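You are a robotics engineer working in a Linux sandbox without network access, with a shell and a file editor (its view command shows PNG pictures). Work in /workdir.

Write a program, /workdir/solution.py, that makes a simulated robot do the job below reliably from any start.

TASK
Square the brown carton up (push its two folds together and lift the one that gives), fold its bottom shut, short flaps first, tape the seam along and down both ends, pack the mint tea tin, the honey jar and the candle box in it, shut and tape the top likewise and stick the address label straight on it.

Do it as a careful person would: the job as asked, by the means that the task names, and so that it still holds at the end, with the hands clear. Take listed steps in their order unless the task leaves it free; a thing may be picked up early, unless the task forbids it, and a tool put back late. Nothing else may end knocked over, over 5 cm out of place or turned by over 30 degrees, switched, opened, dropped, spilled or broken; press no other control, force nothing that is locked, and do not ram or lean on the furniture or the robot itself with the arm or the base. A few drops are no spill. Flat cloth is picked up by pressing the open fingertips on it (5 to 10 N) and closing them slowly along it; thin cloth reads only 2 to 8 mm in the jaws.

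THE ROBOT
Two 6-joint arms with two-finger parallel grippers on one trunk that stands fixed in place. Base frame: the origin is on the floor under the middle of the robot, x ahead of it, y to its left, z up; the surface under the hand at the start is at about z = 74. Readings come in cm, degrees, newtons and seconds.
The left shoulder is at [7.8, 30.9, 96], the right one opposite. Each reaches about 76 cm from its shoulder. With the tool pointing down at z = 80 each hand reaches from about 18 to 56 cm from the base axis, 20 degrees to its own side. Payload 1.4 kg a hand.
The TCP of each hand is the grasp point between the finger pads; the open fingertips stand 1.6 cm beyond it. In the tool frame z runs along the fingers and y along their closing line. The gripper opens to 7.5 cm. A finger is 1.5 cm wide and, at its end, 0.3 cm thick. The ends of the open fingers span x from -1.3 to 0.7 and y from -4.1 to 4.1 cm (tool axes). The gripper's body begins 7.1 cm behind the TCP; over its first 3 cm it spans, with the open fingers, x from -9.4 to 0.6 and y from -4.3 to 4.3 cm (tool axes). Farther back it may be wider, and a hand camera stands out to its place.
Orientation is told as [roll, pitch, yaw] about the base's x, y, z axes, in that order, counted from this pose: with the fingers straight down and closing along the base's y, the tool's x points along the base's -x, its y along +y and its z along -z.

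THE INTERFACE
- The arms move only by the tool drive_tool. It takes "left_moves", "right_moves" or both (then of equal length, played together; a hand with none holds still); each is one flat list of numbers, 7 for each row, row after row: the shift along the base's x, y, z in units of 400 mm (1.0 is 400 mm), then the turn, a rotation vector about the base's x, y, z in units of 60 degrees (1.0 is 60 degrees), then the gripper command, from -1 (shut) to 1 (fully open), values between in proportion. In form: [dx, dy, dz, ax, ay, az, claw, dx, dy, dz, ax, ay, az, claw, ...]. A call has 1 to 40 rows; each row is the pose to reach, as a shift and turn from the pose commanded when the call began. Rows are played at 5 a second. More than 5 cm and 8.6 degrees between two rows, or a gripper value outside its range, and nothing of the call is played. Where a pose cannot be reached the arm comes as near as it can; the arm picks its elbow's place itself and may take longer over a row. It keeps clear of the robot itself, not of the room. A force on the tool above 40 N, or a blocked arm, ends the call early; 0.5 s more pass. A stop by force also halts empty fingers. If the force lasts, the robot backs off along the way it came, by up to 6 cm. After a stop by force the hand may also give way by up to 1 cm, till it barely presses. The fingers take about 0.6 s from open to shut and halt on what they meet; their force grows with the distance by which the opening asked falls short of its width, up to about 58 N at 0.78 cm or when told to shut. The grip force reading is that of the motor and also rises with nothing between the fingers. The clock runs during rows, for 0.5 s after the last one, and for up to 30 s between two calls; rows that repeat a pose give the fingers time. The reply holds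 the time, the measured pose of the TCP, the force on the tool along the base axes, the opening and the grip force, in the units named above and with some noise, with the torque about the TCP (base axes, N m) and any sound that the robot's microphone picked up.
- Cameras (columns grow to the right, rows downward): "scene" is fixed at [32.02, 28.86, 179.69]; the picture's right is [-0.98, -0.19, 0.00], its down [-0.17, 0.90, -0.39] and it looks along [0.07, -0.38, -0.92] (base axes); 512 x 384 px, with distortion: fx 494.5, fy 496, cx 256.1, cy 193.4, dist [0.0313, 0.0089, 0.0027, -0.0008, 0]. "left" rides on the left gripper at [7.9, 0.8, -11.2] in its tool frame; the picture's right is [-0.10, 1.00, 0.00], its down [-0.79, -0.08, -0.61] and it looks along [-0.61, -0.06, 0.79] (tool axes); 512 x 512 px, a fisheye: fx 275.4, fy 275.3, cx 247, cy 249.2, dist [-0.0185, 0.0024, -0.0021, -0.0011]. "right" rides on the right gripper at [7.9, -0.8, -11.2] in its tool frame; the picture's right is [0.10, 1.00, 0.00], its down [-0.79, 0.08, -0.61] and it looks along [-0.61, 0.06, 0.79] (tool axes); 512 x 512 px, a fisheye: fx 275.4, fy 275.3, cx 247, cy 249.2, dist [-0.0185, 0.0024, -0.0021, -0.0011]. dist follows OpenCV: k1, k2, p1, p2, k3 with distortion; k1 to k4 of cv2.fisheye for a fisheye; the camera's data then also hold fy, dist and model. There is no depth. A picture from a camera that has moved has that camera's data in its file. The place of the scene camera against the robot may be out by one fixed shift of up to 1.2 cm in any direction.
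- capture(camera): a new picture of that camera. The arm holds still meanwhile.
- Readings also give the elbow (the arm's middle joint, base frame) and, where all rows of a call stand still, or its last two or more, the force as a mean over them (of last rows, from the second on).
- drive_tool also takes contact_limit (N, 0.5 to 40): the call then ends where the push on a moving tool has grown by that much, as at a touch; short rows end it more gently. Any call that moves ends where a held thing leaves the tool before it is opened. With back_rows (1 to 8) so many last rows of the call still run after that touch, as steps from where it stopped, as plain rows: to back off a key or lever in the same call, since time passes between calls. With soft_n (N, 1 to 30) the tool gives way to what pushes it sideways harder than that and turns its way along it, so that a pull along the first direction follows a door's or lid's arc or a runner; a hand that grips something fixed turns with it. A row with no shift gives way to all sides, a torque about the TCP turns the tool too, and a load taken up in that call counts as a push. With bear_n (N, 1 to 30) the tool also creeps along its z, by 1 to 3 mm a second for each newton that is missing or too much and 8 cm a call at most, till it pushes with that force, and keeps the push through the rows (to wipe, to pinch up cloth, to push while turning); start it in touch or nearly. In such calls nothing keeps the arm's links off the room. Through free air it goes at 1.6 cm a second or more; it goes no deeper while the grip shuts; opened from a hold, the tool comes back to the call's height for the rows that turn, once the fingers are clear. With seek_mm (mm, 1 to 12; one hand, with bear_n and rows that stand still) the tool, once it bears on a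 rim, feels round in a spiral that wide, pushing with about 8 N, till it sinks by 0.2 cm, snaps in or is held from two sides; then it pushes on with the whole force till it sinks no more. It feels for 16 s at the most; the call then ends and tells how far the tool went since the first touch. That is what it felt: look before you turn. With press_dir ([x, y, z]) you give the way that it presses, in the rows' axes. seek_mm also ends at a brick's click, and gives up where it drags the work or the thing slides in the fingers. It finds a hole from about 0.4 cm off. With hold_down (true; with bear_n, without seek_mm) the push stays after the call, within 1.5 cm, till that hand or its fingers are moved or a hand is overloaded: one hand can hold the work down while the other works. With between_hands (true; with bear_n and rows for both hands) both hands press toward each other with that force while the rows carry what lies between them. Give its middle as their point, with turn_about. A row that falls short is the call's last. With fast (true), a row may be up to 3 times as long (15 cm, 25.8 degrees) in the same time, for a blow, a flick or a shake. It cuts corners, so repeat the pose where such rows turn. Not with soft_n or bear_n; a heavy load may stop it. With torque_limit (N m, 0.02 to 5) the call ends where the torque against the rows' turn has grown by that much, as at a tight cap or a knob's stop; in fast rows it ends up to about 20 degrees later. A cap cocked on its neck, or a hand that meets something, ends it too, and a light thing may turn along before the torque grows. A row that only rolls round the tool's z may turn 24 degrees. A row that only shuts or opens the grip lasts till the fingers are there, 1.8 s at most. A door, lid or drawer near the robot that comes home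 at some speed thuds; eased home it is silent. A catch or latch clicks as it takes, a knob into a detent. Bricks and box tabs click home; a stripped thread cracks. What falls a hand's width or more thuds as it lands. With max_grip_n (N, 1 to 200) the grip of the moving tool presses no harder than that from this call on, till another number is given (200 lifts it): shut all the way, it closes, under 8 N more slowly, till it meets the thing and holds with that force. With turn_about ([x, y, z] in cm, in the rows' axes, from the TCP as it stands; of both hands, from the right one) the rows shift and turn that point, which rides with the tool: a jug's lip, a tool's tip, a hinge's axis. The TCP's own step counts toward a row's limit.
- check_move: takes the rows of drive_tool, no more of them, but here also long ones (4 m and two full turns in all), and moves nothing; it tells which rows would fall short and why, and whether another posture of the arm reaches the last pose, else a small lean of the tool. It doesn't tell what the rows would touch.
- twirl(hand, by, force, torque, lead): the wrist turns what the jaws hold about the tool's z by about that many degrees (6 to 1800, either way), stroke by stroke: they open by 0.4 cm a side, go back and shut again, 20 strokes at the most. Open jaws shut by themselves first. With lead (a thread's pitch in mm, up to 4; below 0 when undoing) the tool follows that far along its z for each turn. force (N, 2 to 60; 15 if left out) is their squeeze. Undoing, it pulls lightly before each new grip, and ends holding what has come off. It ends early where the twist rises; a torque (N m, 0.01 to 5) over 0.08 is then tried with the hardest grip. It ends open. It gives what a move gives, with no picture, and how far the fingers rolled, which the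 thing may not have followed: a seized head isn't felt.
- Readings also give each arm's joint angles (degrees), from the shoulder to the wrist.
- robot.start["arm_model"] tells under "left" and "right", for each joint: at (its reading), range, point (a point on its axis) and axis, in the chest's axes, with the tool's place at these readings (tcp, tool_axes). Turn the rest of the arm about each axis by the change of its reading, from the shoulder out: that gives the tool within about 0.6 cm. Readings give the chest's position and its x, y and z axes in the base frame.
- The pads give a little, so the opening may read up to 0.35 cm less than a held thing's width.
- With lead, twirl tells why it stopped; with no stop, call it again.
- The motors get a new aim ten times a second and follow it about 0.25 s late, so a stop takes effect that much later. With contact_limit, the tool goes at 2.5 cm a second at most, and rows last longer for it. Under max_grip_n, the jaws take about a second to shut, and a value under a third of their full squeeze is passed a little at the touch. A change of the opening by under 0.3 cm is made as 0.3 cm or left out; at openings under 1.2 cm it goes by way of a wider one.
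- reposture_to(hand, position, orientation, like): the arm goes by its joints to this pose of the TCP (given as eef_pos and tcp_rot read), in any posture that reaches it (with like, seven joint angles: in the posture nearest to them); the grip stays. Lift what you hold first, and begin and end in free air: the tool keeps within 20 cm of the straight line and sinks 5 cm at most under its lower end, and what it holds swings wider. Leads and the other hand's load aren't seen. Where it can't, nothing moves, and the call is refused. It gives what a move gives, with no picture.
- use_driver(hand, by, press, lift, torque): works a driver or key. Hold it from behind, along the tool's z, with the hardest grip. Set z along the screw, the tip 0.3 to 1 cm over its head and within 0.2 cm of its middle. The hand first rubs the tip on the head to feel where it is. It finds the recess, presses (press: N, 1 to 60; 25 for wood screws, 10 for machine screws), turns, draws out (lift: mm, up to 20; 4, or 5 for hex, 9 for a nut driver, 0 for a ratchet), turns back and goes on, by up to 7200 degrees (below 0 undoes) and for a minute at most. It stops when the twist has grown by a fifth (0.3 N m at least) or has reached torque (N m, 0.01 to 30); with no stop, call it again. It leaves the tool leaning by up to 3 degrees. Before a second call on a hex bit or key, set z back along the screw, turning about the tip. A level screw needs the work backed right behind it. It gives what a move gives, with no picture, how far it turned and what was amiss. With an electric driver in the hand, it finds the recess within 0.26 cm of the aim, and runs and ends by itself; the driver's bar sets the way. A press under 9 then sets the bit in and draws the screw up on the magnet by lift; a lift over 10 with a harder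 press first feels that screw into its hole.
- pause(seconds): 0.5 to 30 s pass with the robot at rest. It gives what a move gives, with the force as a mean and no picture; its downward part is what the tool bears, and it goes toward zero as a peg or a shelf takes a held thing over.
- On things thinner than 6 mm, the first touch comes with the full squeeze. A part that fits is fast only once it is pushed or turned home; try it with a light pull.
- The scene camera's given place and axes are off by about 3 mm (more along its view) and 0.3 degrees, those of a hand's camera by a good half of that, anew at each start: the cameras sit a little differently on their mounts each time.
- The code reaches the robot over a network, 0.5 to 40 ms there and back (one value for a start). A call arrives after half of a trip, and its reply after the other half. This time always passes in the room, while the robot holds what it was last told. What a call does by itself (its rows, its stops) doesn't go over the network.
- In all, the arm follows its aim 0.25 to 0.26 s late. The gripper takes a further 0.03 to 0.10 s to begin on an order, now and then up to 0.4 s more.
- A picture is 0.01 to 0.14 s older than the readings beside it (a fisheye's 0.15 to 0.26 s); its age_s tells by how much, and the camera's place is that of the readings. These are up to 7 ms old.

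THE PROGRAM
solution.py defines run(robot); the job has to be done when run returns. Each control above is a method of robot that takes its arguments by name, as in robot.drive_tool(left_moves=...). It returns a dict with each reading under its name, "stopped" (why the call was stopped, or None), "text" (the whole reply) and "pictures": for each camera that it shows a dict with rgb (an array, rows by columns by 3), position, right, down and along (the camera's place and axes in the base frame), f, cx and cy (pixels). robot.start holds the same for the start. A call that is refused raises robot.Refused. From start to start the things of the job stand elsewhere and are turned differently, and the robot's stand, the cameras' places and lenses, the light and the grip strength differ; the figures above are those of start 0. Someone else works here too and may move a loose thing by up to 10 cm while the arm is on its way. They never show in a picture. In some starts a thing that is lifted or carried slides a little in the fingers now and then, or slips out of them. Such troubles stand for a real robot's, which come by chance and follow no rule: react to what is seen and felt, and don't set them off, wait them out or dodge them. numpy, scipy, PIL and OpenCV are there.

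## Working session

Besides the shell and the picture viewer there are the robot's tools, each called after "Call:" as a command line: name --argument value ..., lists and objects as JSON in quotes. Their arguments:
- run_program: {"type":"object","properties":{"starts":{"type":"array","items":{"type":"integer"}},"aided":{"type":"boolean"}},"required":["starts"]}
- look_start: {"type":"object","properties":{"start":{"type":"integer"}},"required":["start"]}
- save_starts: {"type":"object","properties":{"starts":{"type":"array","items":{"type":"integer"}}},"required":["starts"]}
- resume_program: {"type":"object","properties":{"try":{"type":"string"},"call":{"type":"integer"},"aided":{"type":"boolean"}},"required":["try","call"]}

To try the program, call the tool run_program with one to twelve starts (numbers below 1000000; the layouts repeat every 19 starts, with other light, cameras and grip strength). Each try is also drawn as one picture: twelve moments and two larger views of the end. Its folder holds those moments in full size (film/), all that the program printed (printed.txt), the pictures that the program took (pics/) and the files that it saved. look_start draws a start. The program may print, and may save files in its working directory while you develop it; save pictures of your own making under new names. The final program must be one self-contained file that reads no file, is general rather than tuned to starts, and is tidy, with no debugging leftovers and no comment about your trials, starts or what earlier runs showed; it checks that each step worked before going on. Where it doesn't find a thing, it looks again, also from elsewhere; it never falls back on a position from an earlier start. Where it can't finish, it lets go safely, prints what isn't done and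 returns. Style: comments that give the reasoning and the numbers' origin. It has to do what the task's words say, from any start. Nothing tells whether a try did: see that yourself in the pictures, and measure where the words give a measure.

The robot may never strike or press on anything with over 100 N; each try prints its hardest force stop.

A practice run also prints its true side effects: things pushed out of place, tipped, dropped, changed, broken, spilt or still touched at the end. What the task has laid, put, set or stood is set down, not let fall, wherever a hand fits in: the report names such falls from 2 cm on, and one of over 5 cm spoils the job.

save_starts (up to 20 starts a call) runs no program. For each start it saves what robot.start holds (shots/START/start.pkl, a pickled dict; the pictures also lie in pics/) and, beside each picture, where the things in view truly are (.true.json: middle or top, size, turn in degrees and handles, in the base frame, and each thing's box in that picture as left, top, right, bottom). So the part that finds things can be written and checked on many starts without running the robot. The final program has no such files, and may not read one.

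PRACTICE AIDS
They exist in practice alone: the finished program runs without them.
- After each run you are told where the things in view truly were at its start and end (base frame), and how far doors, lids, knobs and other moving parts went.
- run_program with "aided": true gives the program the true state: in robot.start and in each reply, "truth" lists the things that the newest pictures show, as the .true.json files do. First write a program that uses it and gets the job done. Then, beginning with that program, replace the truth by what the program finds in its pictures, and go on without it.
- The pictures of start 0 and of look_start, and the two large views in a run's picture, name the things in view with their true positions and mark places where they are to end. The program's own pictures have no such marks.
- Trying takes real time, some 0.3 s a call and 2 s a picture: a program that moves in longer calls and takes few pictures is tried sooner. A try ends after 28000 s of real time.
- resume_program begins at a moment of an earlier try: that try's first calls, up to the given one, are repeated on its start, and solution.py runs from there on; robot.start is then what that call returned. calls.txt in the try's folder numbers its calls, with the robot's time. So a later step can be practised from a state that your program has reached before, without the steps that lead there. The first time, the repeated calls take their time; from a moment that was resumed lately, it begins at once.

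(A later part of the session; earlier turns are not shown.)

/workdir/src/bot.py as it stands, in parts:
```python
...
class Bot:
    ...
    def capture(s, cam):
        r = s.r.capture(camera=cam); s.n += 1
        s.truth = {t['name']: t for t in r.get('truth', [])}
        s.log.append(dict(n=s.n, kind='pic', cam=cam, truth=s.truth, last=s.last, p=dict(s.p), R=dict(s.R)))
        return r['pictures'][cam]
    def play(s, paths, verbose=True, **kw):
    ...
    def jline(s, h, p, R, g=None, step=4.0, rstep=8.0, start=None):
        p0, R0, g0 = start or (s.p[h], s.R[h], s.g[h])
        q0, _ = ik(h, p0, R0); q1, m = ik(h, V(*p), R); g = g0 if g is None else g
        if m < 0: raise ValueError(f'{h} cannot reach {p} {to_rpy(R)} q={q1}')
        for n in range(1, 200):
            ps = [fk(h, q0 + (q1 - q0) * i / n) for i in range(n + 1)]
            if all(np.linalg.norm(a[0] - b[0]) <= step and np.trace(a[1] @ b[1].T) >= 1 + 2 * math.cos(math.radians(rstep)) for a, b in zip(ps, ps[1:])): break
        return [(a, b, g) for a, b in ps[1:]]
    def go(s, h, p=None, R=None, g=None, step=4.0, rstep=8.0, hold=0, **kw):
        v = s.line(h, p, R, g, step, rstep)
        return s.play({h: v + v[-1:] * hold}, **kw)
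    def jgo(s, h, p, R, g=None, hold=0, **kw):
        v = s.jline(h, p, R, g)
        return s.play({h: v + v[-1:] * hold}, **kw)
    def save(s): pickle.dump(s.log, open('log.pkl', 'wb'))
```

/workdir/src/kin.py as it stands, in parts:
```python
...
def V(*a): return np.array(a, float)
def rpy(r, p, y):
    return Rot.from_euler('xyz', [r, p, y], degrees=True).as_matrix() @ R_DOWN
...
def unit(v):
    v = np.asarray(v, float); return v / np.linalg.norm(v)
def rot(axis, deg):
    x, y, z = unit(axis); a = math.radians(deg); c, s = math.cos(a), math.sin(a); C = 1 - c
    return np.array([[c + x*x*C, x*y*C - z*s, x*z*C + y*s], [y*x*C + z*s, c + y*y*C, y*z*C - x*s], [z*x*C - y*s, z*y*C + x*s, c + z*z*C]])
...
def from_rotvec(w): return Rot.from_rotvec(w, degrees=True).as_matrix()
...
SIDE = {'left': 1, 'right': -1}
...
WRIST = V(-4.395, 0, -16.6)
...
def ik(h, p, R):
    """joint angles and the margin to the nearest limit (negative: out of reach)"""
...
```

View /workdir/v/a.png

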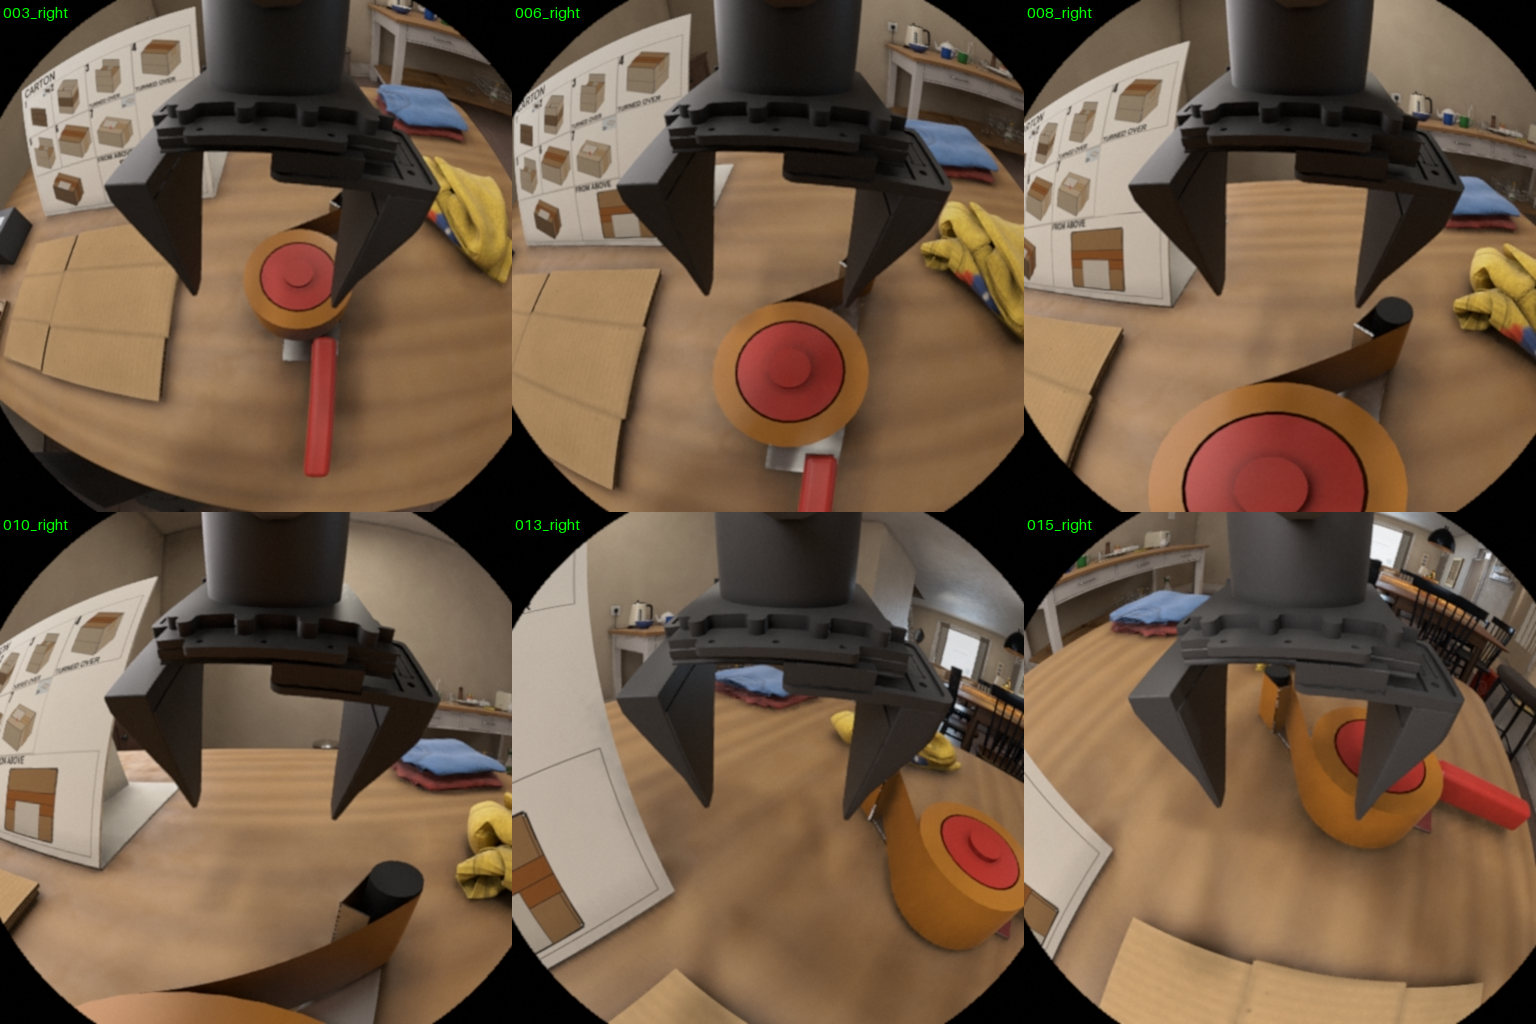

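View /workdir/v/b.png

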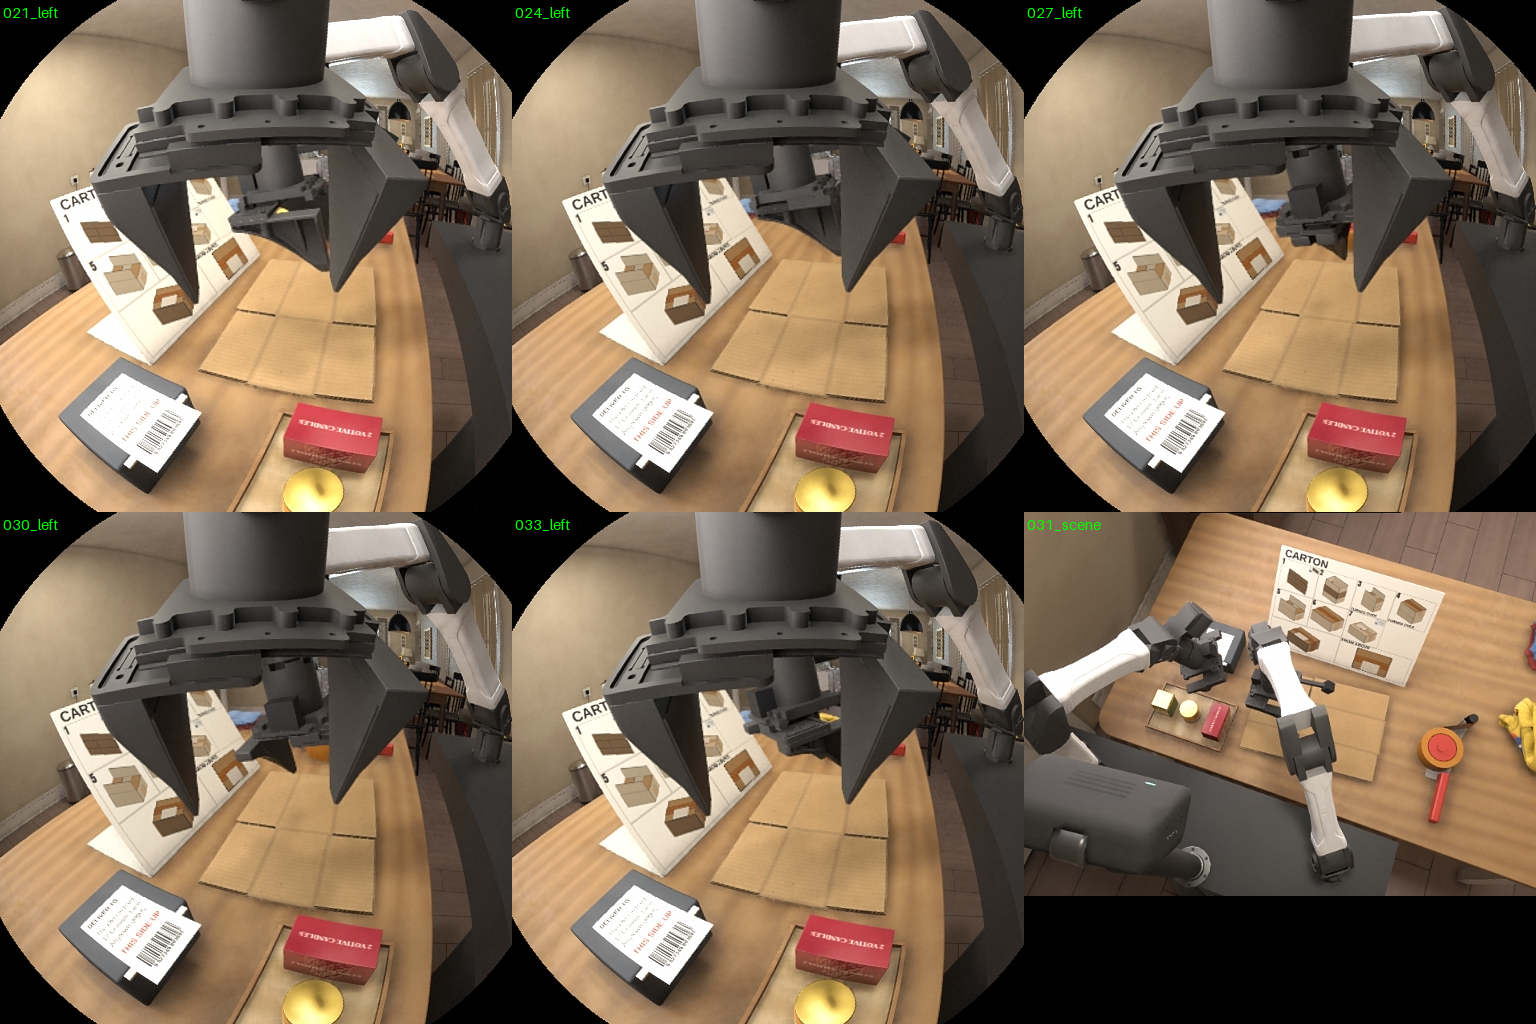

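```bash
cd /workdir; cat > src/cam.py <<'E'
import numpy as np, cv2, json
from kin import *
class Cam:
    def __init__(s, d):
        s.rgb = d.get('rgb'); s.p = np.array(d['position'], float)
        R = np.column_stack([d['right'], d['down'], d['along']]); u, _, vt = np.linalg.svd(R); s.R = u @ vt
        s.f = V(d['f'], d.get('fy', d['f'])); s.c = V(d['cx'], d['cy']); s.k = np.array(d.get('dist', [0] * 5), float); s.fish = d.get('model') == 'fisheye'
    def project(s, P):
        c = (np.asarray(P, float) - s.p) @ s.R; k = s.k
        if s.fish:
            r = np.hypot(c[..., 0], c[..., 1]) + 1e-12; t = np.arctan2(r, c[..., 2]); t2 = t * t
            d = t * (1 + t2 * (k[0] + t2 * (k[1] + t2 * (k[2] + t2 * k[3]))))
            return c[..., :2] * (d / r)[..., None] * s.f + s.c
        x, y = c[..., 0] / c[..., 2], c[..., 1] / c[..., 2]; r2 = x * x + y * y
        g = 1 + r2 * (k[0] + r2 * (k[1] + r2 * k[4]))
        return np.stack([x * g + 2 * k[2] * x * y + k[3] * (r2 + 2 * x * x), y * g + k[2] * (r2 + 2 * y * y) + 2 * k[3] * x * y], -1) * s.f + s.c
    def rays(s, uv):
        m = (np.asarray(uv, float) - s.c) / s.f; k = s.k
        if s.fish:
            d = np.hypot(m[..., 0], m[..., 1]) + 1e-12; t = d.copy()
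            for _ in range(8):
                t2 = t * t; t = d / (1 + t2 * (k[0] + t2 * (k[1] + t2 * (k[2] + t2 * k[3]))))
            c = np.concatenate([m * (np.sin(t) / d)[..., None], np.cos(t)[..., None]], -1)
        else:
            x, y = m[..., 0].copy(), m[..., 1].copy()
            for _ in range(8):
                r2 = x * x + y * y; g = 1 + r2 * (k[0] + r2 * (k[1] + r2 * k[4]))
                x, y = (m[..., 0] - 2 * k[2] * x * y - k[3] * (r2 + 2 * x * x)) / g, (m[..., 1] - k[2] * (r2 + 2 * y * y) - 2 * k[3] * x * y) / g
            c = np.stack([x, y, np.ones_like(x)], -1); c /= np.linalg.norm(c, axis=-1, keepdims=True)
        return c @ s.R.T
    def on_plane(s, uv, z):
        d = s.rays(uv); return s.p + d * ((z - s.p[2]) / d[..., 2])[..., None]
    def sample(s, P, img=None):
        uv = s.project(P).astype(np.float32)
        return cv2.remap(s.rgb if img is None else img, uv[..., 0], uv[..., 1], cv2.INTER_CUBIC)
def load(path):
    d = json.load(open(path[:-4] + '.json')); d['rgb'] = cv2.imread(path)[..., ::-1].copy(); return Cam(d)
def topview(c, x0, x1, y0, y1, z, res, grid=5):
    xs = np.arange(x1, x0, -res); ys = np.arange(y1, y0, -res)
    P = np.stack(np.broadcast_arrays(xs[:, None], ys[None, :], z), -1); im = c.sample(P).copy()
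    if grid:
        for x in np.arange(np.ceil(x0 / grid) * grid, x1, grid):
            r = int(round((x1 - x) / res)); im[min(r,len(xs)-1), ::3] = (0, 255, 255); cv2.putText(im, f'{x:g}', (0, r), 0, 0.4, (0, 255, 0))
        for y in np.arange(np.ceil(y0 / grid) * grid, y1, grid):
            r = int(round((y1 - y) / res)); im[::3, min(r,len(ys)-1)] = (0, 255, 255); cv2.putText(im, f'{y:g}', (r, 10), 0, 0.4, (0, 255, 0))
    return im
E
cat > t.py <<'E'
import sys; sys.path.insert(0,'src')
from cam import *
P='runs/003_start18/pics/'
a=topview(load(P+'031_scene.png'),22,60,-60,-40,79.4,0.05,2)
b=topview(load(P+'008_right.png'),22,60,-60,-40,79.4,0.05,2)
c=cv2.resize(load(P+'010_right.png').rgb[::-1,::-1][330:512,290:440],None,fx=760/182,fy=760/182,interpolation=cv2.INTER_CUBIC)
cv2.imwrite('v/a.png',np.hstack([a,b,c[:760]])[...,::-1])
E
python3 t.py
```

```text
(no output)
```

View /workdir/v/a.png

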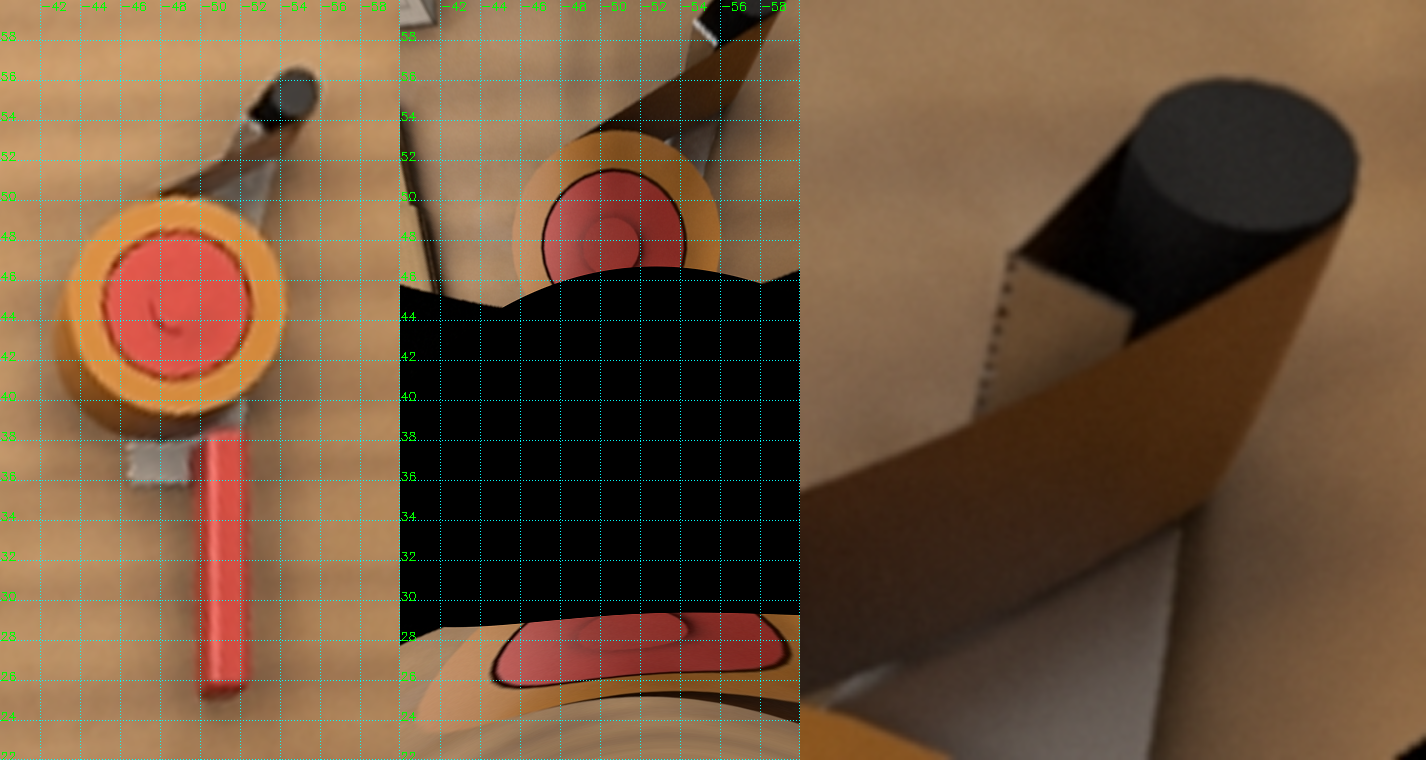

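```bash
cd /workdir; cat > t.py <<'E'
import sys; sys.path.insert(0,'src')
from cam import *
ims=[]
for f in ['shots/0/pics/000_scene.png','shots/3/pics/000_scene.png','shots/12/pics/000_scene.png','shots/0/pics/000_right.png','shots/12/pics/000_right.png','shots/15/pics/000_right.png']:
    c=load(f); x=cv2.GaussianBlur(c.rgb.astype(np.float32),(0,0),1.0)+2; L=np.log(x)
    a=L[...,0]-L[...,1]; b=L[...,1]-L[...,2]
    h=a-0.45*b
    m=(a>0.05)&(b>0.15)&(x[...,0]>70)
    h=np.clip((h-np.median(h[m]))*1400+150,0,255).astype(np.uint8)
    ims.append(h[:384] if 'scene' in f else h[::-1,::-1][128:])
cv2.imwrite('v/a.png',np.vstack([np.hstack(ims[:3]),np.hstack(ims[3:])]))
print(cv2.__version__, hasattr(cv2,'SIFT_create'))
E
python3 t.py; python3 -c "import scipy,numpy; print(scipy.__version__,numpy.__version__)"; python3 -c "import matplotlib" ; python3 -c "import mujoco"; which gcc g++
```

```text
4.12.0 True
1.16.1 2.3.5Traceback (most recent call last):
  File "<string>", line 1, in <module>
    import matplotlib
ModuleNotFoundError: No module named 'matplotlib'
which: no gcc in (/usr/local/sbin:/usr/local/bin:/usr/sbin:/usr/bin:/sbin:/bin)
which: no g++ in (/usr/local/sbin:/usr/local/bin:/usr/sbin:/usr/bin:/sbin:/bin)
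```

View /workdir/v/a.png

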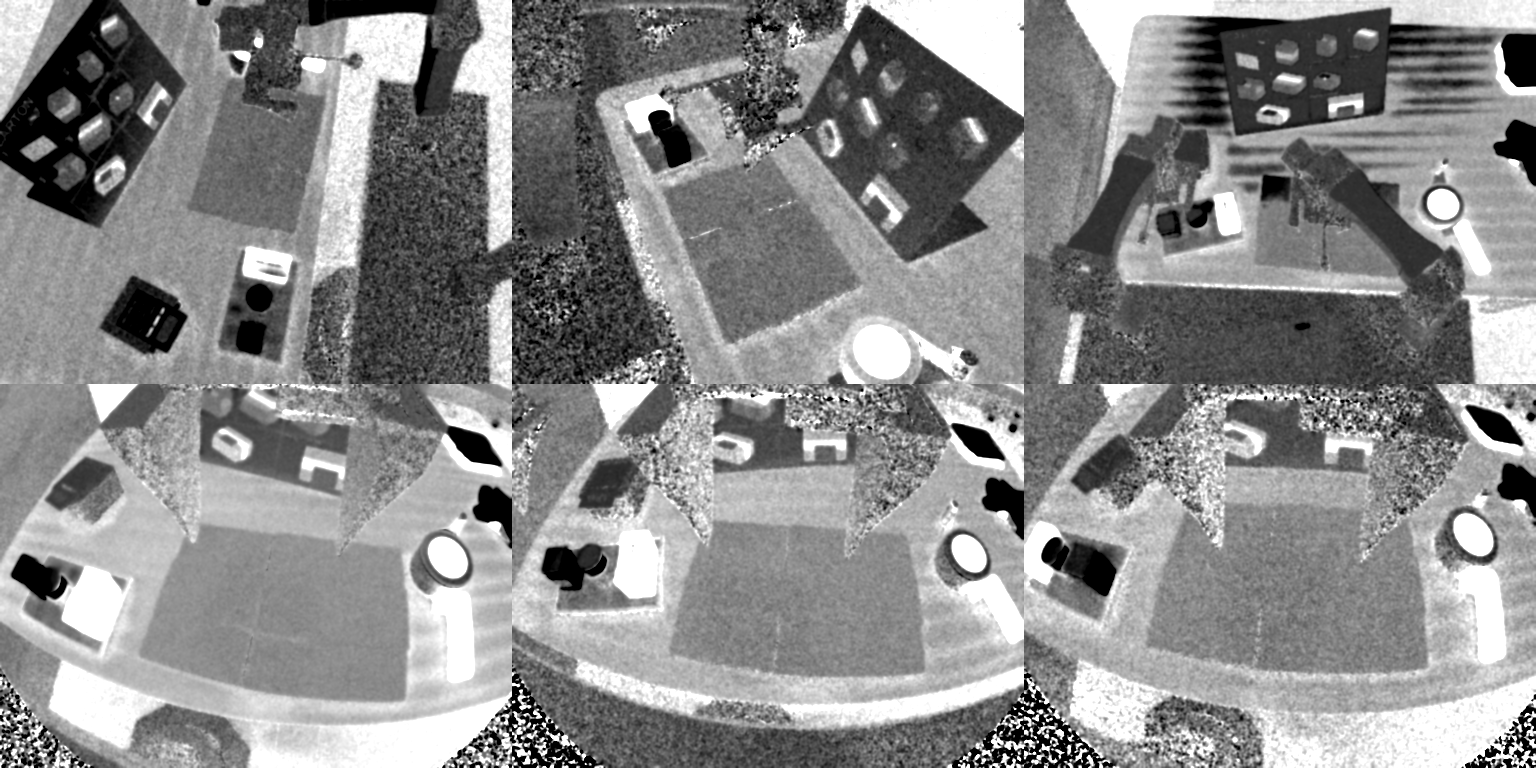

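```bash
cd /workdir; cat > solution.py <<'E'
import sys; sys.path.insert(0, '/workdir/src')
def run(robot):
    import exp, time, contextlib, traceback
    t = time.time()
    with open('out.txt', 'w', buffering=1) as f, contextlib.redirect_stdout(f):
        try: exp.run(robot)
        except Exception: traceback.print_exc(file=f); sys.stderr.write('EXC\n')
    print('wall', round(time.time() - t))
E
cat > src/exp.py <<'E'
from bot import *
def run(robot):
    b = Bot(robot); rng = np.random.default_rng(1)
    pics = []
    try:
        b.play({'left': b.jline('left', (25,42,98), rpy(0,0,0)), 'right': b.jline('right', (25,-48,98), rpy(0,0,0))})
        pics.append((b.capture('scene'), b.log[-1]))
        t = b.truth['brown carton back wall']['centre']; c = V(t[0], t[1]+7, 75)
        for h in ('right', 'left'):
            s = SIDE[h]; k = 0
            while k < 22:
                p = c + V(rng.uniform(-12,8), rng.uniform(-14,14)+s*4, rng.uniform(8,26))
                az = math.degrees(math.atan2(p[1]-30*s, p[0]-6))
                R = rot(Z, az) @ rpy(rng.uniform(-30,30), -rng.uniform(-15,50), 0) @ rot(Z, rng.uniform(-80,80))
                q, m = ik(h, p, R)
                if m < 5: continue
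                cam = p + R @ V(7.9,0,-11.2); d = R.T @ unit(c - cam)
                if d @ unit(V(-0.2,0,1)) < 0.88: continue
                w = p + R @ WRIST
                if max(p[0], w[0]+6, cam[0]) > c[0]+13 or cam[2] < 84 or (h=='left' and p[1] > -2 and p[2] < 88): continue
                path = b.jline(h, p, R)
                if min(x[0][2] for x in path) < 82.5 or max(x[0][0] for x in path) > c[0]+12: continue
                b.play({h: path + path[-1:]*3}); pics.append((b.capture(h), b.log[-1])); k += 1
            b.go(h, b.p[h]+V(0,0,0)); b.jgo(h, (25,45*s,98), rpy(0,0,0))
    finally:
        b.save(); pickle.dump(pics, open('pics.pkl','wb'))
E
```

```text
(no output)
```

Call:
run_program --starts '[18,37]' --aided true

```text
start 18: the program ran to its end; ended at 150 s after 94 calls; force stops 0; side effects: none; picture: runs/004_start18/film.png
truly, at the start (base frame, cm): brown carton middle [40.7, -8.1, 74.2], turned -85.0 degrees; mint tea tin middle [31.5, 24.4, 78.0], turned -90.0 degrees; brown carton inside top [36.5, -8.5, 81.8], turned -85.0 degrees; honey jar middle [31.5, 17.0, 77.8], turned -90.0 degrees; candle box middle [31.5, 9.6, 77.1], turned 0.0 degrees; address label middle [49.4, 17.0, 81.5], turned -90.0 degrees; brown carton front bottom flap middle [32.1, -8.8, 74.2], turned to 0.0 degrees (shut 90.0, open 0.0); brown carton left bottom flap middle [32.2, -5.3, 74.8], turned to 0.0 degrees (shut 90.0, open 0.0); brown carton left wall middle [40.4, -4.6, 74.8], turned to 2.0 degrees (shut 90.0, open 0.0); brown carton back bottom flap middle [33.3, -23.8, 75.1], turned to 0.0 degrees (shut 90.0, open 0.0); brown carton back wall middle [41.9, -23.1, 75.1], turned to 178.0 degrees (shut 90.0, open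 0.0); brown carton left top flap middle [48.7, -4.0, 74.8], turned to 0.0 degrees (shut 90.0, open 0.0); brown carton front top flap middle [49.3, -7.4, 74.2], turned to 0.0 degrees (shut 90.0, open 0.0); brown carton back top flap middle [50.5, -22.4, 75.1], turned to 0.0 degrees (shut 90.0, open 0.0); gift tray middle [31.5, 17.0, 74.7], turned -90.0 degrees; leaflet middle [69.0, -15.0, 87.3], turned -90.0 degrees
truly, at the end (base frame, cm): mint tea tin middle [31.5, 24.4, 78.0], turned -90.0 degrees; brown carton inside top [36.5, -8.5, 81.8], turned -85.0 degrees; honey jar middle [31.5, 17.0, 77.8], turned -90.0 degrees; candle box middle [31.5, 9.6, 77.1], turned 0.0 degrees; address label middle [49.4, 17.0, 81.5], turned -90.0 degrees; red tape gun middle [40.6, -50.0, 76.9], turned 0.0 degrees; brown carton back bottom flap middle [33.3, -23.8, 75.1], turned to 0.0 degrees (shut 90.0, open 0.0); brown carton back wall middle [41.9, -23.1, 75.1], turned to 178.0 degrees (shut 90.0, open 0.0); gift tray middle [31.5, 17.0, 74.7], turned -90.0 degrees; brown carton back top flap middle [50.5, -22.4, 75.1], turned to 0.0 degrees (shut 90.0, open 0.0); brown carton front bottom flap middle [32.1, -8.8, 74.2], turned to 0.0 degrees (shut 90.0, open 0.0); label feeder middle [52.0, 17.0, 77.7], turned -90.0 degrees; brown carton left bottom flap middle [32.2, -5.3, 74.8], turned to 0.0 degrees (shut 90.0, open 0.0)
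truly, parts that move: brown carton front bottom flap turns from 90 (shut) to 0 (open) degrees: 0 at the start, 0 to 0 on the way, 0 at the end; brown carton left bottom flap turns from 90 (shut) to 0 (open) degrees: 0 at the start, 0 to 0 on the way, 0 at the end; brown carton left wall turns from 90 (shut) to 0 (open) degrees: 2 at the start, 2 to 2 on the way, 2 at the end; brown carton back bottom flap turns from 90 (shut) to 0 (open) degrees: 0 at the start, 0 to 0 on the way, 0 at the end; brown carton back wall turns from 90 (shut) to 0 (open) degrees: 178 at the start, 178 to 178 on the way, 178 at the end; brown carton left top flap turns from 90 (shut) to 0 (open) degrees: 0 at the start, 0 to 0 on the way, 0 at the end; brown carton front top flap turns from 90 (shut) to 0 (open) degrees: 0 at the start, 0 to 0 on the way, 0 at the end; brown carton back top flap turns from 90 (shut) to 0 (open) degrees: 0 at the start, 0 to 0 on the way, 0 at the end
wall 131

start 37: the program ran to its end; ended at 152 s after 94 calls; force stops 0; side effects: none; picture: runs/004_start37/film.png
truly, at the start (base frame, cm): brown carton middle [40.7, -8.1, 74.2], turned -85.0 degrees; mint tea tin middle [31.5, 24.4, 78.0], turned -90.0 degrees; brown carton inside top [36.5, -8.5, 81.8], turned -85.0 degrees; honey jar middle [31.5, 17.0, 77.8], turned -90.0 degrees; candle box middle [31.5, 9.6, 77.1], turned 0.0 degrees; address label middle [49.4, 17.0, 81.5], turned -90.0 degrees; brown carton front bottom flap middle [32.1, -8.8, 74.2], turned to 0.0 degrees (shut 90.0, open 0.0); brown carton left bottom flap middle [32.2, -5.3, 74.8], turned to 0.0 degrees (shut 90.0, open 0.0); brown carton back bottom flap middle [33.3, -23.8, 75.1], turned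 to 0.0 degrees (shut 90.0, open 0.0); brown carton left wall middle [40.4, -4.6, 74.8], turned to 2.0 degrees (shut 90.0, open 0.0); brown carton back wall middle [41.9, -23.1, 75.1], turned to 178.0 degrees (shut 90.0, open 0.0); brown carton left top flap middle [48.7, -4.0, 74.8], turned to 0.0 degrees (shut 90.0, open 0.0); brown carton front top flap middle [49.3, -7.5, 74.2], turned to 0.0 degrees (shut 90.0, open 0.0); brown carton back top flap middle [50.5, -22.4, 75.1], turned to 0.0 degrees (shut 90.0, open 0.0); gift tray middle [31.5, 17.0, 74.7], turned -90.0 degrees; leaflet middle [69.0, -15.0, 87.3], turned -90.0 degrees
truly, at the end (base frame, cm): mint tea tin middle [31.5, 24.4, 78.0], turned -90.0 degrees; brown carton inside top [36.5, -8.5, 81.8], turned -85.0 degrees; honey jar middle [31.5, 17.0, 77.8], turned -90.0 degrees; candle box middle [31.5, 9.6, 77.1], turned 0.0 degrees; address label middle [49.4, 17.0, 81.5], turned -90.0 degrees; red tape gun middle [40.5, -50.0, 76.9], turned 0.0 degrees; brown carton back bottom flap middle [33.3, -23.8, 75.1], turned to 0.0 degrees (shut 90.0, open 0.0); brown carton back wall middle [41.9, -23.1, 75.1], turned to 178.0 degrees (shut 90.0, open 0.0); gift tray middle [31.5, 17.0, 74.7], turned -90.0 degrees; brown carton back top flap middle [50.5, -22.4, 75.1], turned to 0.0 degrees (shut 90.0, open 0.0); brown carton front bottom flap middle [32.1, -8.8, 74.2], turned to 0.0 degrees (shut 90.0, open 0.0); label feeder middle [52.0, 17.0, 77.7], turned -90.0 degrees; brown carton left bottom flap middle [32.2, -5.3, 74.8], turned to 0.0 degrees (shut 90.0, open 0.0)
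truly, parts that move: brown carton front bottom flap turns from 90 (shut) to 0 (open) degrees: 0 at the start, 0 to 0 on the way, 0 at the end; brown carton left bottom flap turns from 90 (shut) to 0 (open) degrees: 0 at the start, 0 to 0 on the way, 0 at the end; brown carton back bottom flap turns from 90 (shut) to 0 (open) degrees: 0 at the start, 0 to 0 on the way, 0 at the end; brown carton left wall turns from 90 (shut) to 0 (open) degrees: 2 at the start, 2 to 2 on the way, 2 at the end; brown carton back wall turns from 90 (shut) to 0 (open) degrees: 178 at the start, 178 to 178 on the way, 178 at the end; brown carton left top flap turns from 90 (shut) to 0 (open) degrees: 0 at the start, 0 to 0 on the way, 0 at the end; brown carton front top flap turns from 90 (shut) to 0 (open) degrees: 0 at the start, 0 to 0 on the way, 0 at the end; brown carton back top flap turns from 90 (shut) to 0 (open) degrees: 0 at the start, 0 to 0 on the way, 0 at the end
wall 132
```

```bash
cd /workdir; cat > cal.py <<'E'
import sys,pickle,copy; sys.path.insert(0,'src')
from cam import *
from scipy.optimize import least_squares
from scipy.ndimage import map_coordinates
np.set_printoptions(precision=2,suppress=True,linewidth=200)
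def chans(rgb,sig):
    x=cv2.GaussianBlur(rgb.astype(np.float32),(0,0),sig)+2; L=np.log(x)
    a=L[...,0]-L[...,1]; b=L[...,1]-L[...,2]
    ok=((a+b)>0.3)&(x[...,0]>55)&(a-0.45*b<0.25)
    return a-0.45*b,L[...,1],ok
def flat_model(C,yaw):
    ex=rot(Z,yaw)@X; ey=np.cross(Z,ex)   # ex: toward right fold ; ey: away from the robot
    pts=[]
    def seg(a,b,kind,n):
        a=V(*a);b=V(*b)
        for t in np.linspace(0.06,0.94,n):
            p=a+(b-a)*t; d=unit(b-a); w=lambda v:ex*v[0]+ey*v[1]+Z*v[2]
            pts.append((V(C[0],C[1],0)+w(p),w(d),kind))
    E=12.3; zt=75.25
    zl=lambda u:74.7+(u+11)/15*0.55
    # counter-clockwise seen from above: inside on the left
    seg((-10.7,-E,zl(-10.7)),(3.7,-E,zt),0,14); seg((4.3,-E,zt),(25.7,-E,zt),0,22)
    seg((25.7,E,zt),(4.3,E,zt),0,22); seg((3.7,E,zt),(-10.7,E,zl(-10.7)),0,14)
    seg((26,-4.8,zt),(26,4.8,zt),0,10); seg((-11,4.8,74.7),(-11,-4.8,74.7),0,10)
    seg((4,-E,zt),(4,-4.8,zt),1,8); seg((4,4.8,zt),(4,E,zt),1,8)
    for v in (-4.8,4.8):
        seg((-11,v,74.7),(4,v,zt),2,14); seg((4,v,zt),(26,v,zt),2,20)
    return np.array([p[0] for p in pts]),np.array([p[1] for p in pts]),np.array([p[2] for p in pts])
def moved(c,x):
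    d=copy.copy(c); d.R=from_rotvec(x[3:6])@c.R; d.p=c.p+x[:3]; return d
def normals(c,P,D):
    u=c.project(P); t=c.project(P+0.05*D)-u; t/=np.linalg.norm(t,axis=1,keepdims=True)
    return u,np.stack([-t[:,1],t[:,0]],1)
def S(img,uv,order=1): return map_coordinates(img,[uv[...,1],uv[...,0]],order=order,mode='constant')
def fit(c,P,D,K):
    h,l,ok=chans(c.rgb,2.0); okf=cv2.erode(ok.astype(np.uint8),np.ones((5,5))).astype(np.float32)
    best=(-9,None); m=K==0
    g=np.arange(-10,10.1,1.0)
    u,n=normals(c,P[m],D[m])
    for a in g:
      for b in g:
        for e in np.arange(-6,6.1,2):
            x=np.r_[0,0,0,c.R@V(a,b,e)]; d=moved(c,x); u=d.project(P[m])
            o=np.rint(u+6*n).astype(int).clip(0,511); i=np.rint(u-6*n).astype(int).clip(0,511)
            sc=(np.clip(h[o[:,1],o[:,0]]-h[i[:,1],i[:,0]],-0.025,0.025)*okf[o[:,1],o[:,0]]*okf[i[:,1],i[:,0]]).sum()
            if sc>best[0]: best=(sc,x)
    x=best[1]
    for rng,sig in [(14,2),(9,1.5),(6,1.2),(3,1),(3,1)]:
        h,l,ok=chans(c.rgb,sig); d=moved(c,x); u,n=normals(d,P,D)
        t=np.arange(-rng,rng+.01,.25); U=u[:,None]+n[:,None]*t[None,:,None]; nn=n[:,None]
        e=(S(h,U+1.5*nn)-S(h,U-1.5*nn))/0.012
        rid=(S(l,U+3*nn)+S(l,U-3*nn))/2-S(l,U)
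        e=np.where((K==0)[:,None],e,np.where((K==1)[:,None],rid/0.1,rid/0.015))
        val=(S(okf,U+7*nn)>.99)&(S(okf,U-7*nn)>.99)
        e=e*val; j=e.argmax(1); w=e.max(1)>0.7
        if rng>9: w&=K<2
        tgt=U[np.arange(len(j)),j]; ww=np.where(K==0,0.6,1)[w]
        f=lambda x: np.r_[((moved(c,x).project(P[w])-tgt[w])*n[w]).sum(1)*ww,x[:3]*0.3]
        r=least_squares(f,x,loss='soft_l1' if rng>6 else 'cauchy',f_scale=rng/6); x=r.x
    return x,w,r.fun[:-3]
if __name__=='__main__':
    out={}
    for run in sys.argv[1:]:
        pics=pickle.load(open(f'runs/{run}/pics.pkl','rb')); P,D,K=flat_model((40.68,-8.1),-85.2); res=[]; ims=[]
        for pic,lg in pics[1:]:
            c=Cam(pic); x,w,r=fit(c,P,D,K); d=moved(c,x); h=lg['cam']; last=lg['last']
            p=V(*last[h+'_eef_pos']); R=rpy(*last[h+'_tcp_rot']); q=np.delete(last[h+'_joint angles'],2)
            dR=from_rotvec(x[3:]); pt=d.p+dR@(p-c.p)
            print(h[0],w.sum(),np.median(np.abs(r)).round(2),'q',q.round(0),'dtcp',pt-p,'rot(tool)',R.T@x[3:])
            res.append(dict(h=h,q=q,p=p,R=R,dp=pt-p,w=x[3:],n=w.sum(),res=np.median(np.abs(r)),cmd=(lg['p'][h],lg['R'][h]),F=last[h+'_force'],T=last[h+'_torque'],camp=c.p,camR=c.R,x=x))
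            im=c.rgb.copy()
            for u,k in zip(d.project(P),w): cv2.circle(im,tuple(np.rint(u).astype(int)),1,(0,255,0) if k else (0,0,255),-1)
            ims.append(im[::-1,::-1])
        pickle.dump(res,open(f'runs/{run}/cal.pkl','wb'))
        cv2.imwrite('v/a.png',np.vstack([np.hstack(ims[0:3]),np.hstack(ims[22:25])])[...,::-1])
E
time python3 cal.py 004_start37 > /dev/null; python3 cal.py 004_start18
```

```text
r 143 0.38 q [ 33.  35.  81.  71.  92. -13.] dtcp [-0.21 -2.18  1.2 ] rot(tool) [-5.29  9.45 -2.16]
r 119 0.32 q [  6. -10. 118.  57. 102.  75.] dtcp [-0.46 -0.45 -1.6 ] rot(tool) [ 8.62  5.7  -3.91]
r 135 0.43 q [-18.   4. 116.  42.  68.  51.] dtcp [ 0.33  0.52 -1.07] rot(tool) [6.27 8.49 2.6 ]
r 134 0.41 q [ 34. -14. 136.  38. 120.  67.] dtcp [ 0.03 -2.61 -1.64] rot(tool) [ 7.09  6.78 -6.44]
r 147 0.45 q [-0.  9. 95. 58. 88. 36.] dtcp [-0.9  -0.39 -0.9 ] rot(tool) [ 3.8   9.36 -0.94]
r 163 0.3 q [-19. -21. 129.  38.  59. -18.] dtcp [ 0.2   1.02 -2.19] rot(tool) [-4.57  7.7   3.79]
r 173 0.31 q [-12. -21. 135.  28.  74. -37.] dtcp [-0.25  0.69 -2.69] rot(tool) [-8.08  6.2   1.96]
r 148 0.46 q [ 21.  -7. 132.  28.  74. -18.] dtcp [-0.12 -2.06 -1.22] rot(tool) [-5.22  8.29  1.56]
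r 157 0.43 q [ 26.  25.  77.  59. 101. -40.] dtcp [-0.85 -2.2  -1.16] rot(tool) [-8.7   5.46 -2.75]
r 153 0.44 q [ 34.  25.  77.  63. 100. -16.] dtcp [-0.29 -2.79 -0.48] rot(tool) [-5.38  8.79 -3.21]
r 127 0.31 q [ 20.  37.  85.  58.  91. -53.] dtcp [-1.46 -1.42  0.39] rot(tool) [-8.88  3.93 -1.4 ]
r 134 0.66 q [ 25.  17. 109.  36.  74. -58.] dtcp [-0.38 -2.59 -1.05] rot(tool) [-9.74  2.45  1.91]
r 136 0.47 q [ -5.  12. 124.  42.  68.  54.] dtcp [-0.11 -0.02  0.18] rot(tool) [5.96 7.22 1.73]
r 146 0.38 q [ 22.  20.  93.  56. 100.  69.] dtcp [-1.14 -1.84 -0.71] rot(tool) [ 7.82  6.04 -3.14]
r 142 0.36 q [ 46.   8. 102.  46. 102. -12.] dtcp [ 0.67 -3.71 -1.5 ] rot(tool) [-4.95  9.04 -3.13]
r 107 0.38 q [ 24.   3. 155. -24.  96. -30.] dtcp [ 0.15 -1.77 -3.07] rot(tool) [-7.44  7.59 -1.99]
r 160 0.45 q [  7. -24. 141.  28.  97.  18.] dtcp [-0.93 -0.44 -2.18] rot(tool) [ 0.49 10.72 -2.79]
r 136 0.45 q [ 20.  12. 120.  45.  78. -58.] dtcp [ 0.01 -1.77  0.01] rot(tool) [-9.36  2.78  0.58]
r 126 0.28 q [-10.  -6. 139.  34.  84.  61.] dtcp [-0.63  0.81 -0.89] rot(tool) [ 7.66  7.1  -0.78]
r 152 0.33 q [  1. -13. 124.  45.  83. -70.] dtcp [-0.42 -0.09 -2.27] rot(tool) [-9.81  0.77  0.14]
r 136 0.45 q [ 33.  41.  80.  72.  94. -59.] dtcp [-0.47 -2.13  1.03] rot(tool) [-9.69  1.88 -2.56]
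r 149 0.51 q [ 10.   5. 114.  58.  68. -81.] dtcp [-0.05 -1.15 -0.45] rot(tool) [-9.19 -1.87  2.03]
l 138 0.33 q [ 58.  33.  85.  47. 116.  38.] dtcp [ 0.55  0.64 -0.09] rot(tool) [-1.81  1.22  4.48]
l 161 0.43 q [55. 40. 69. 52. 97. 71.] dtcp [ 0.38  0.71 -0.76] rot(tool) [-2.69 -0.54  3.69]
l 117 0.39 q [ 48.  40.  88.   6.  78. -73.] dtcp [ 0.38  0.13 -0.61] rot(tool) [2.8  1.52 2.87]
l 170 0.43 q [ 62.  34.  68.  38. 103.  72.] dtcp [ 0.76  0.65 -1.47] rot(tool) [-2.93  0.25  4.03]
l 131 0.38 q [ 42.  17. 103.  20.  92.  47.] dtcp [ 0.35  0.69 -0.75] rot(tool) [-2.19  1.08  3.54]
l 143 0.5 q [57. 43. 75. 38. 92. 55.] dtcp [ 0.66  0.93 -0.96] rot(tool) [-2.56  0.41  3.54]
l 97 0.43 q [ 52.  39.  79.  25. 117.  50.] dtcp [ 0.38  1.06 -0.95] rot(tool) [-0.03  1.16  4.92]
l 167 0.33 q [ 43.  41.  51.  62.  77. -49.] dtcp [ 0.32 -0.04 -0.2 ] rot(tool) [1.15 2.83 2.63]
l 135 0.36 q [ 60.  20.  94.  28. 118.  62.] dtcp [ 0.32  0.79 -0.9 ] rot(tool) [-2.08  0.24  4.6 ]
l 144 0.42 q [58. 44. 56. 56. 86. -1.] dtcp [ 0.75  0.46 -0.45] rot(tool) [-1.    3.15  3.01]
l 147 0.45 q [46. 29. 96. 24. 94. 56.] dtcp [ 0.19  0.52 -0.66] rot(tool) [-2.84  0.81  3.69]
l 119 0.14 q [ 42.  42.  81.  15.  63. -44.] dtcp [ 0.22  0.3  -0.76] rot(tool) [1.1  2.42 1.92]
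l 129 0.34 q [49. 38. 78. 58. 97. 44.] dtcp [ 0.53  0.81 -0.14] rot(tool) [-2.33  1.06  3.23]
l 159 0.46 q [ 40.  16. 118.   2.  87.  40.] dtcp [-0.52  0.31 -0.79] rot(tool) [-3.5  -0.04  3.13]
l 154 0.43 q [ 57.  32.  76.  48.  87. -47.] dtcp [ 0.51 -0.04 -0.22] rot(tool) [1.18 3.9  2.9 ]
l 132 0.31 q [ 62.  32. 103.   8.  94. -74.] dtcp [ 0.45  0.3  -0.6 ] rot(tool) [2.13 2.2  3.05]
l 127 0.59 q [ 50.  28. 102.  22. 112.  51.] dtcp [-0.51  0.59 -0.48] rot(tool) [-2.65 -0.13  3.58]
l 163 0.35 q [ 38.  23.  83.  38.  68. -47.] dtcp [ 0.12 -0.02 -0.33] rot(tool) [0.97 3.03 2.39]
l 142 0.3 q [ 62.  39.  73.  44.  93. -20.] dtcp [ 0.51  0.24 -0.52] rot(tool) [-0.33  3.37  3.62]
l 103 0.36 q [ 62.  49.  47.  48. 119.  39.] dtcp [ 0.65  0.55 -0.37] rot(tool) [-2.16  2.03  4.63]
l 117 0.46 q [ 62.  42.  85.  11. 123.  70.] dtcp [ 0.27  0.72 -1.15] rot(tool) [-1.89 -0.09  5.02]
l 106 0.27 q [ 52.  38.  94.   9.  62. -63.] dtcp [ 0.4   0.18 -0.79] rot(tool) [1.86 2.41 2.2 ]
real	0m11.028s
user	0m10.414s
sys	0m0.467s
```

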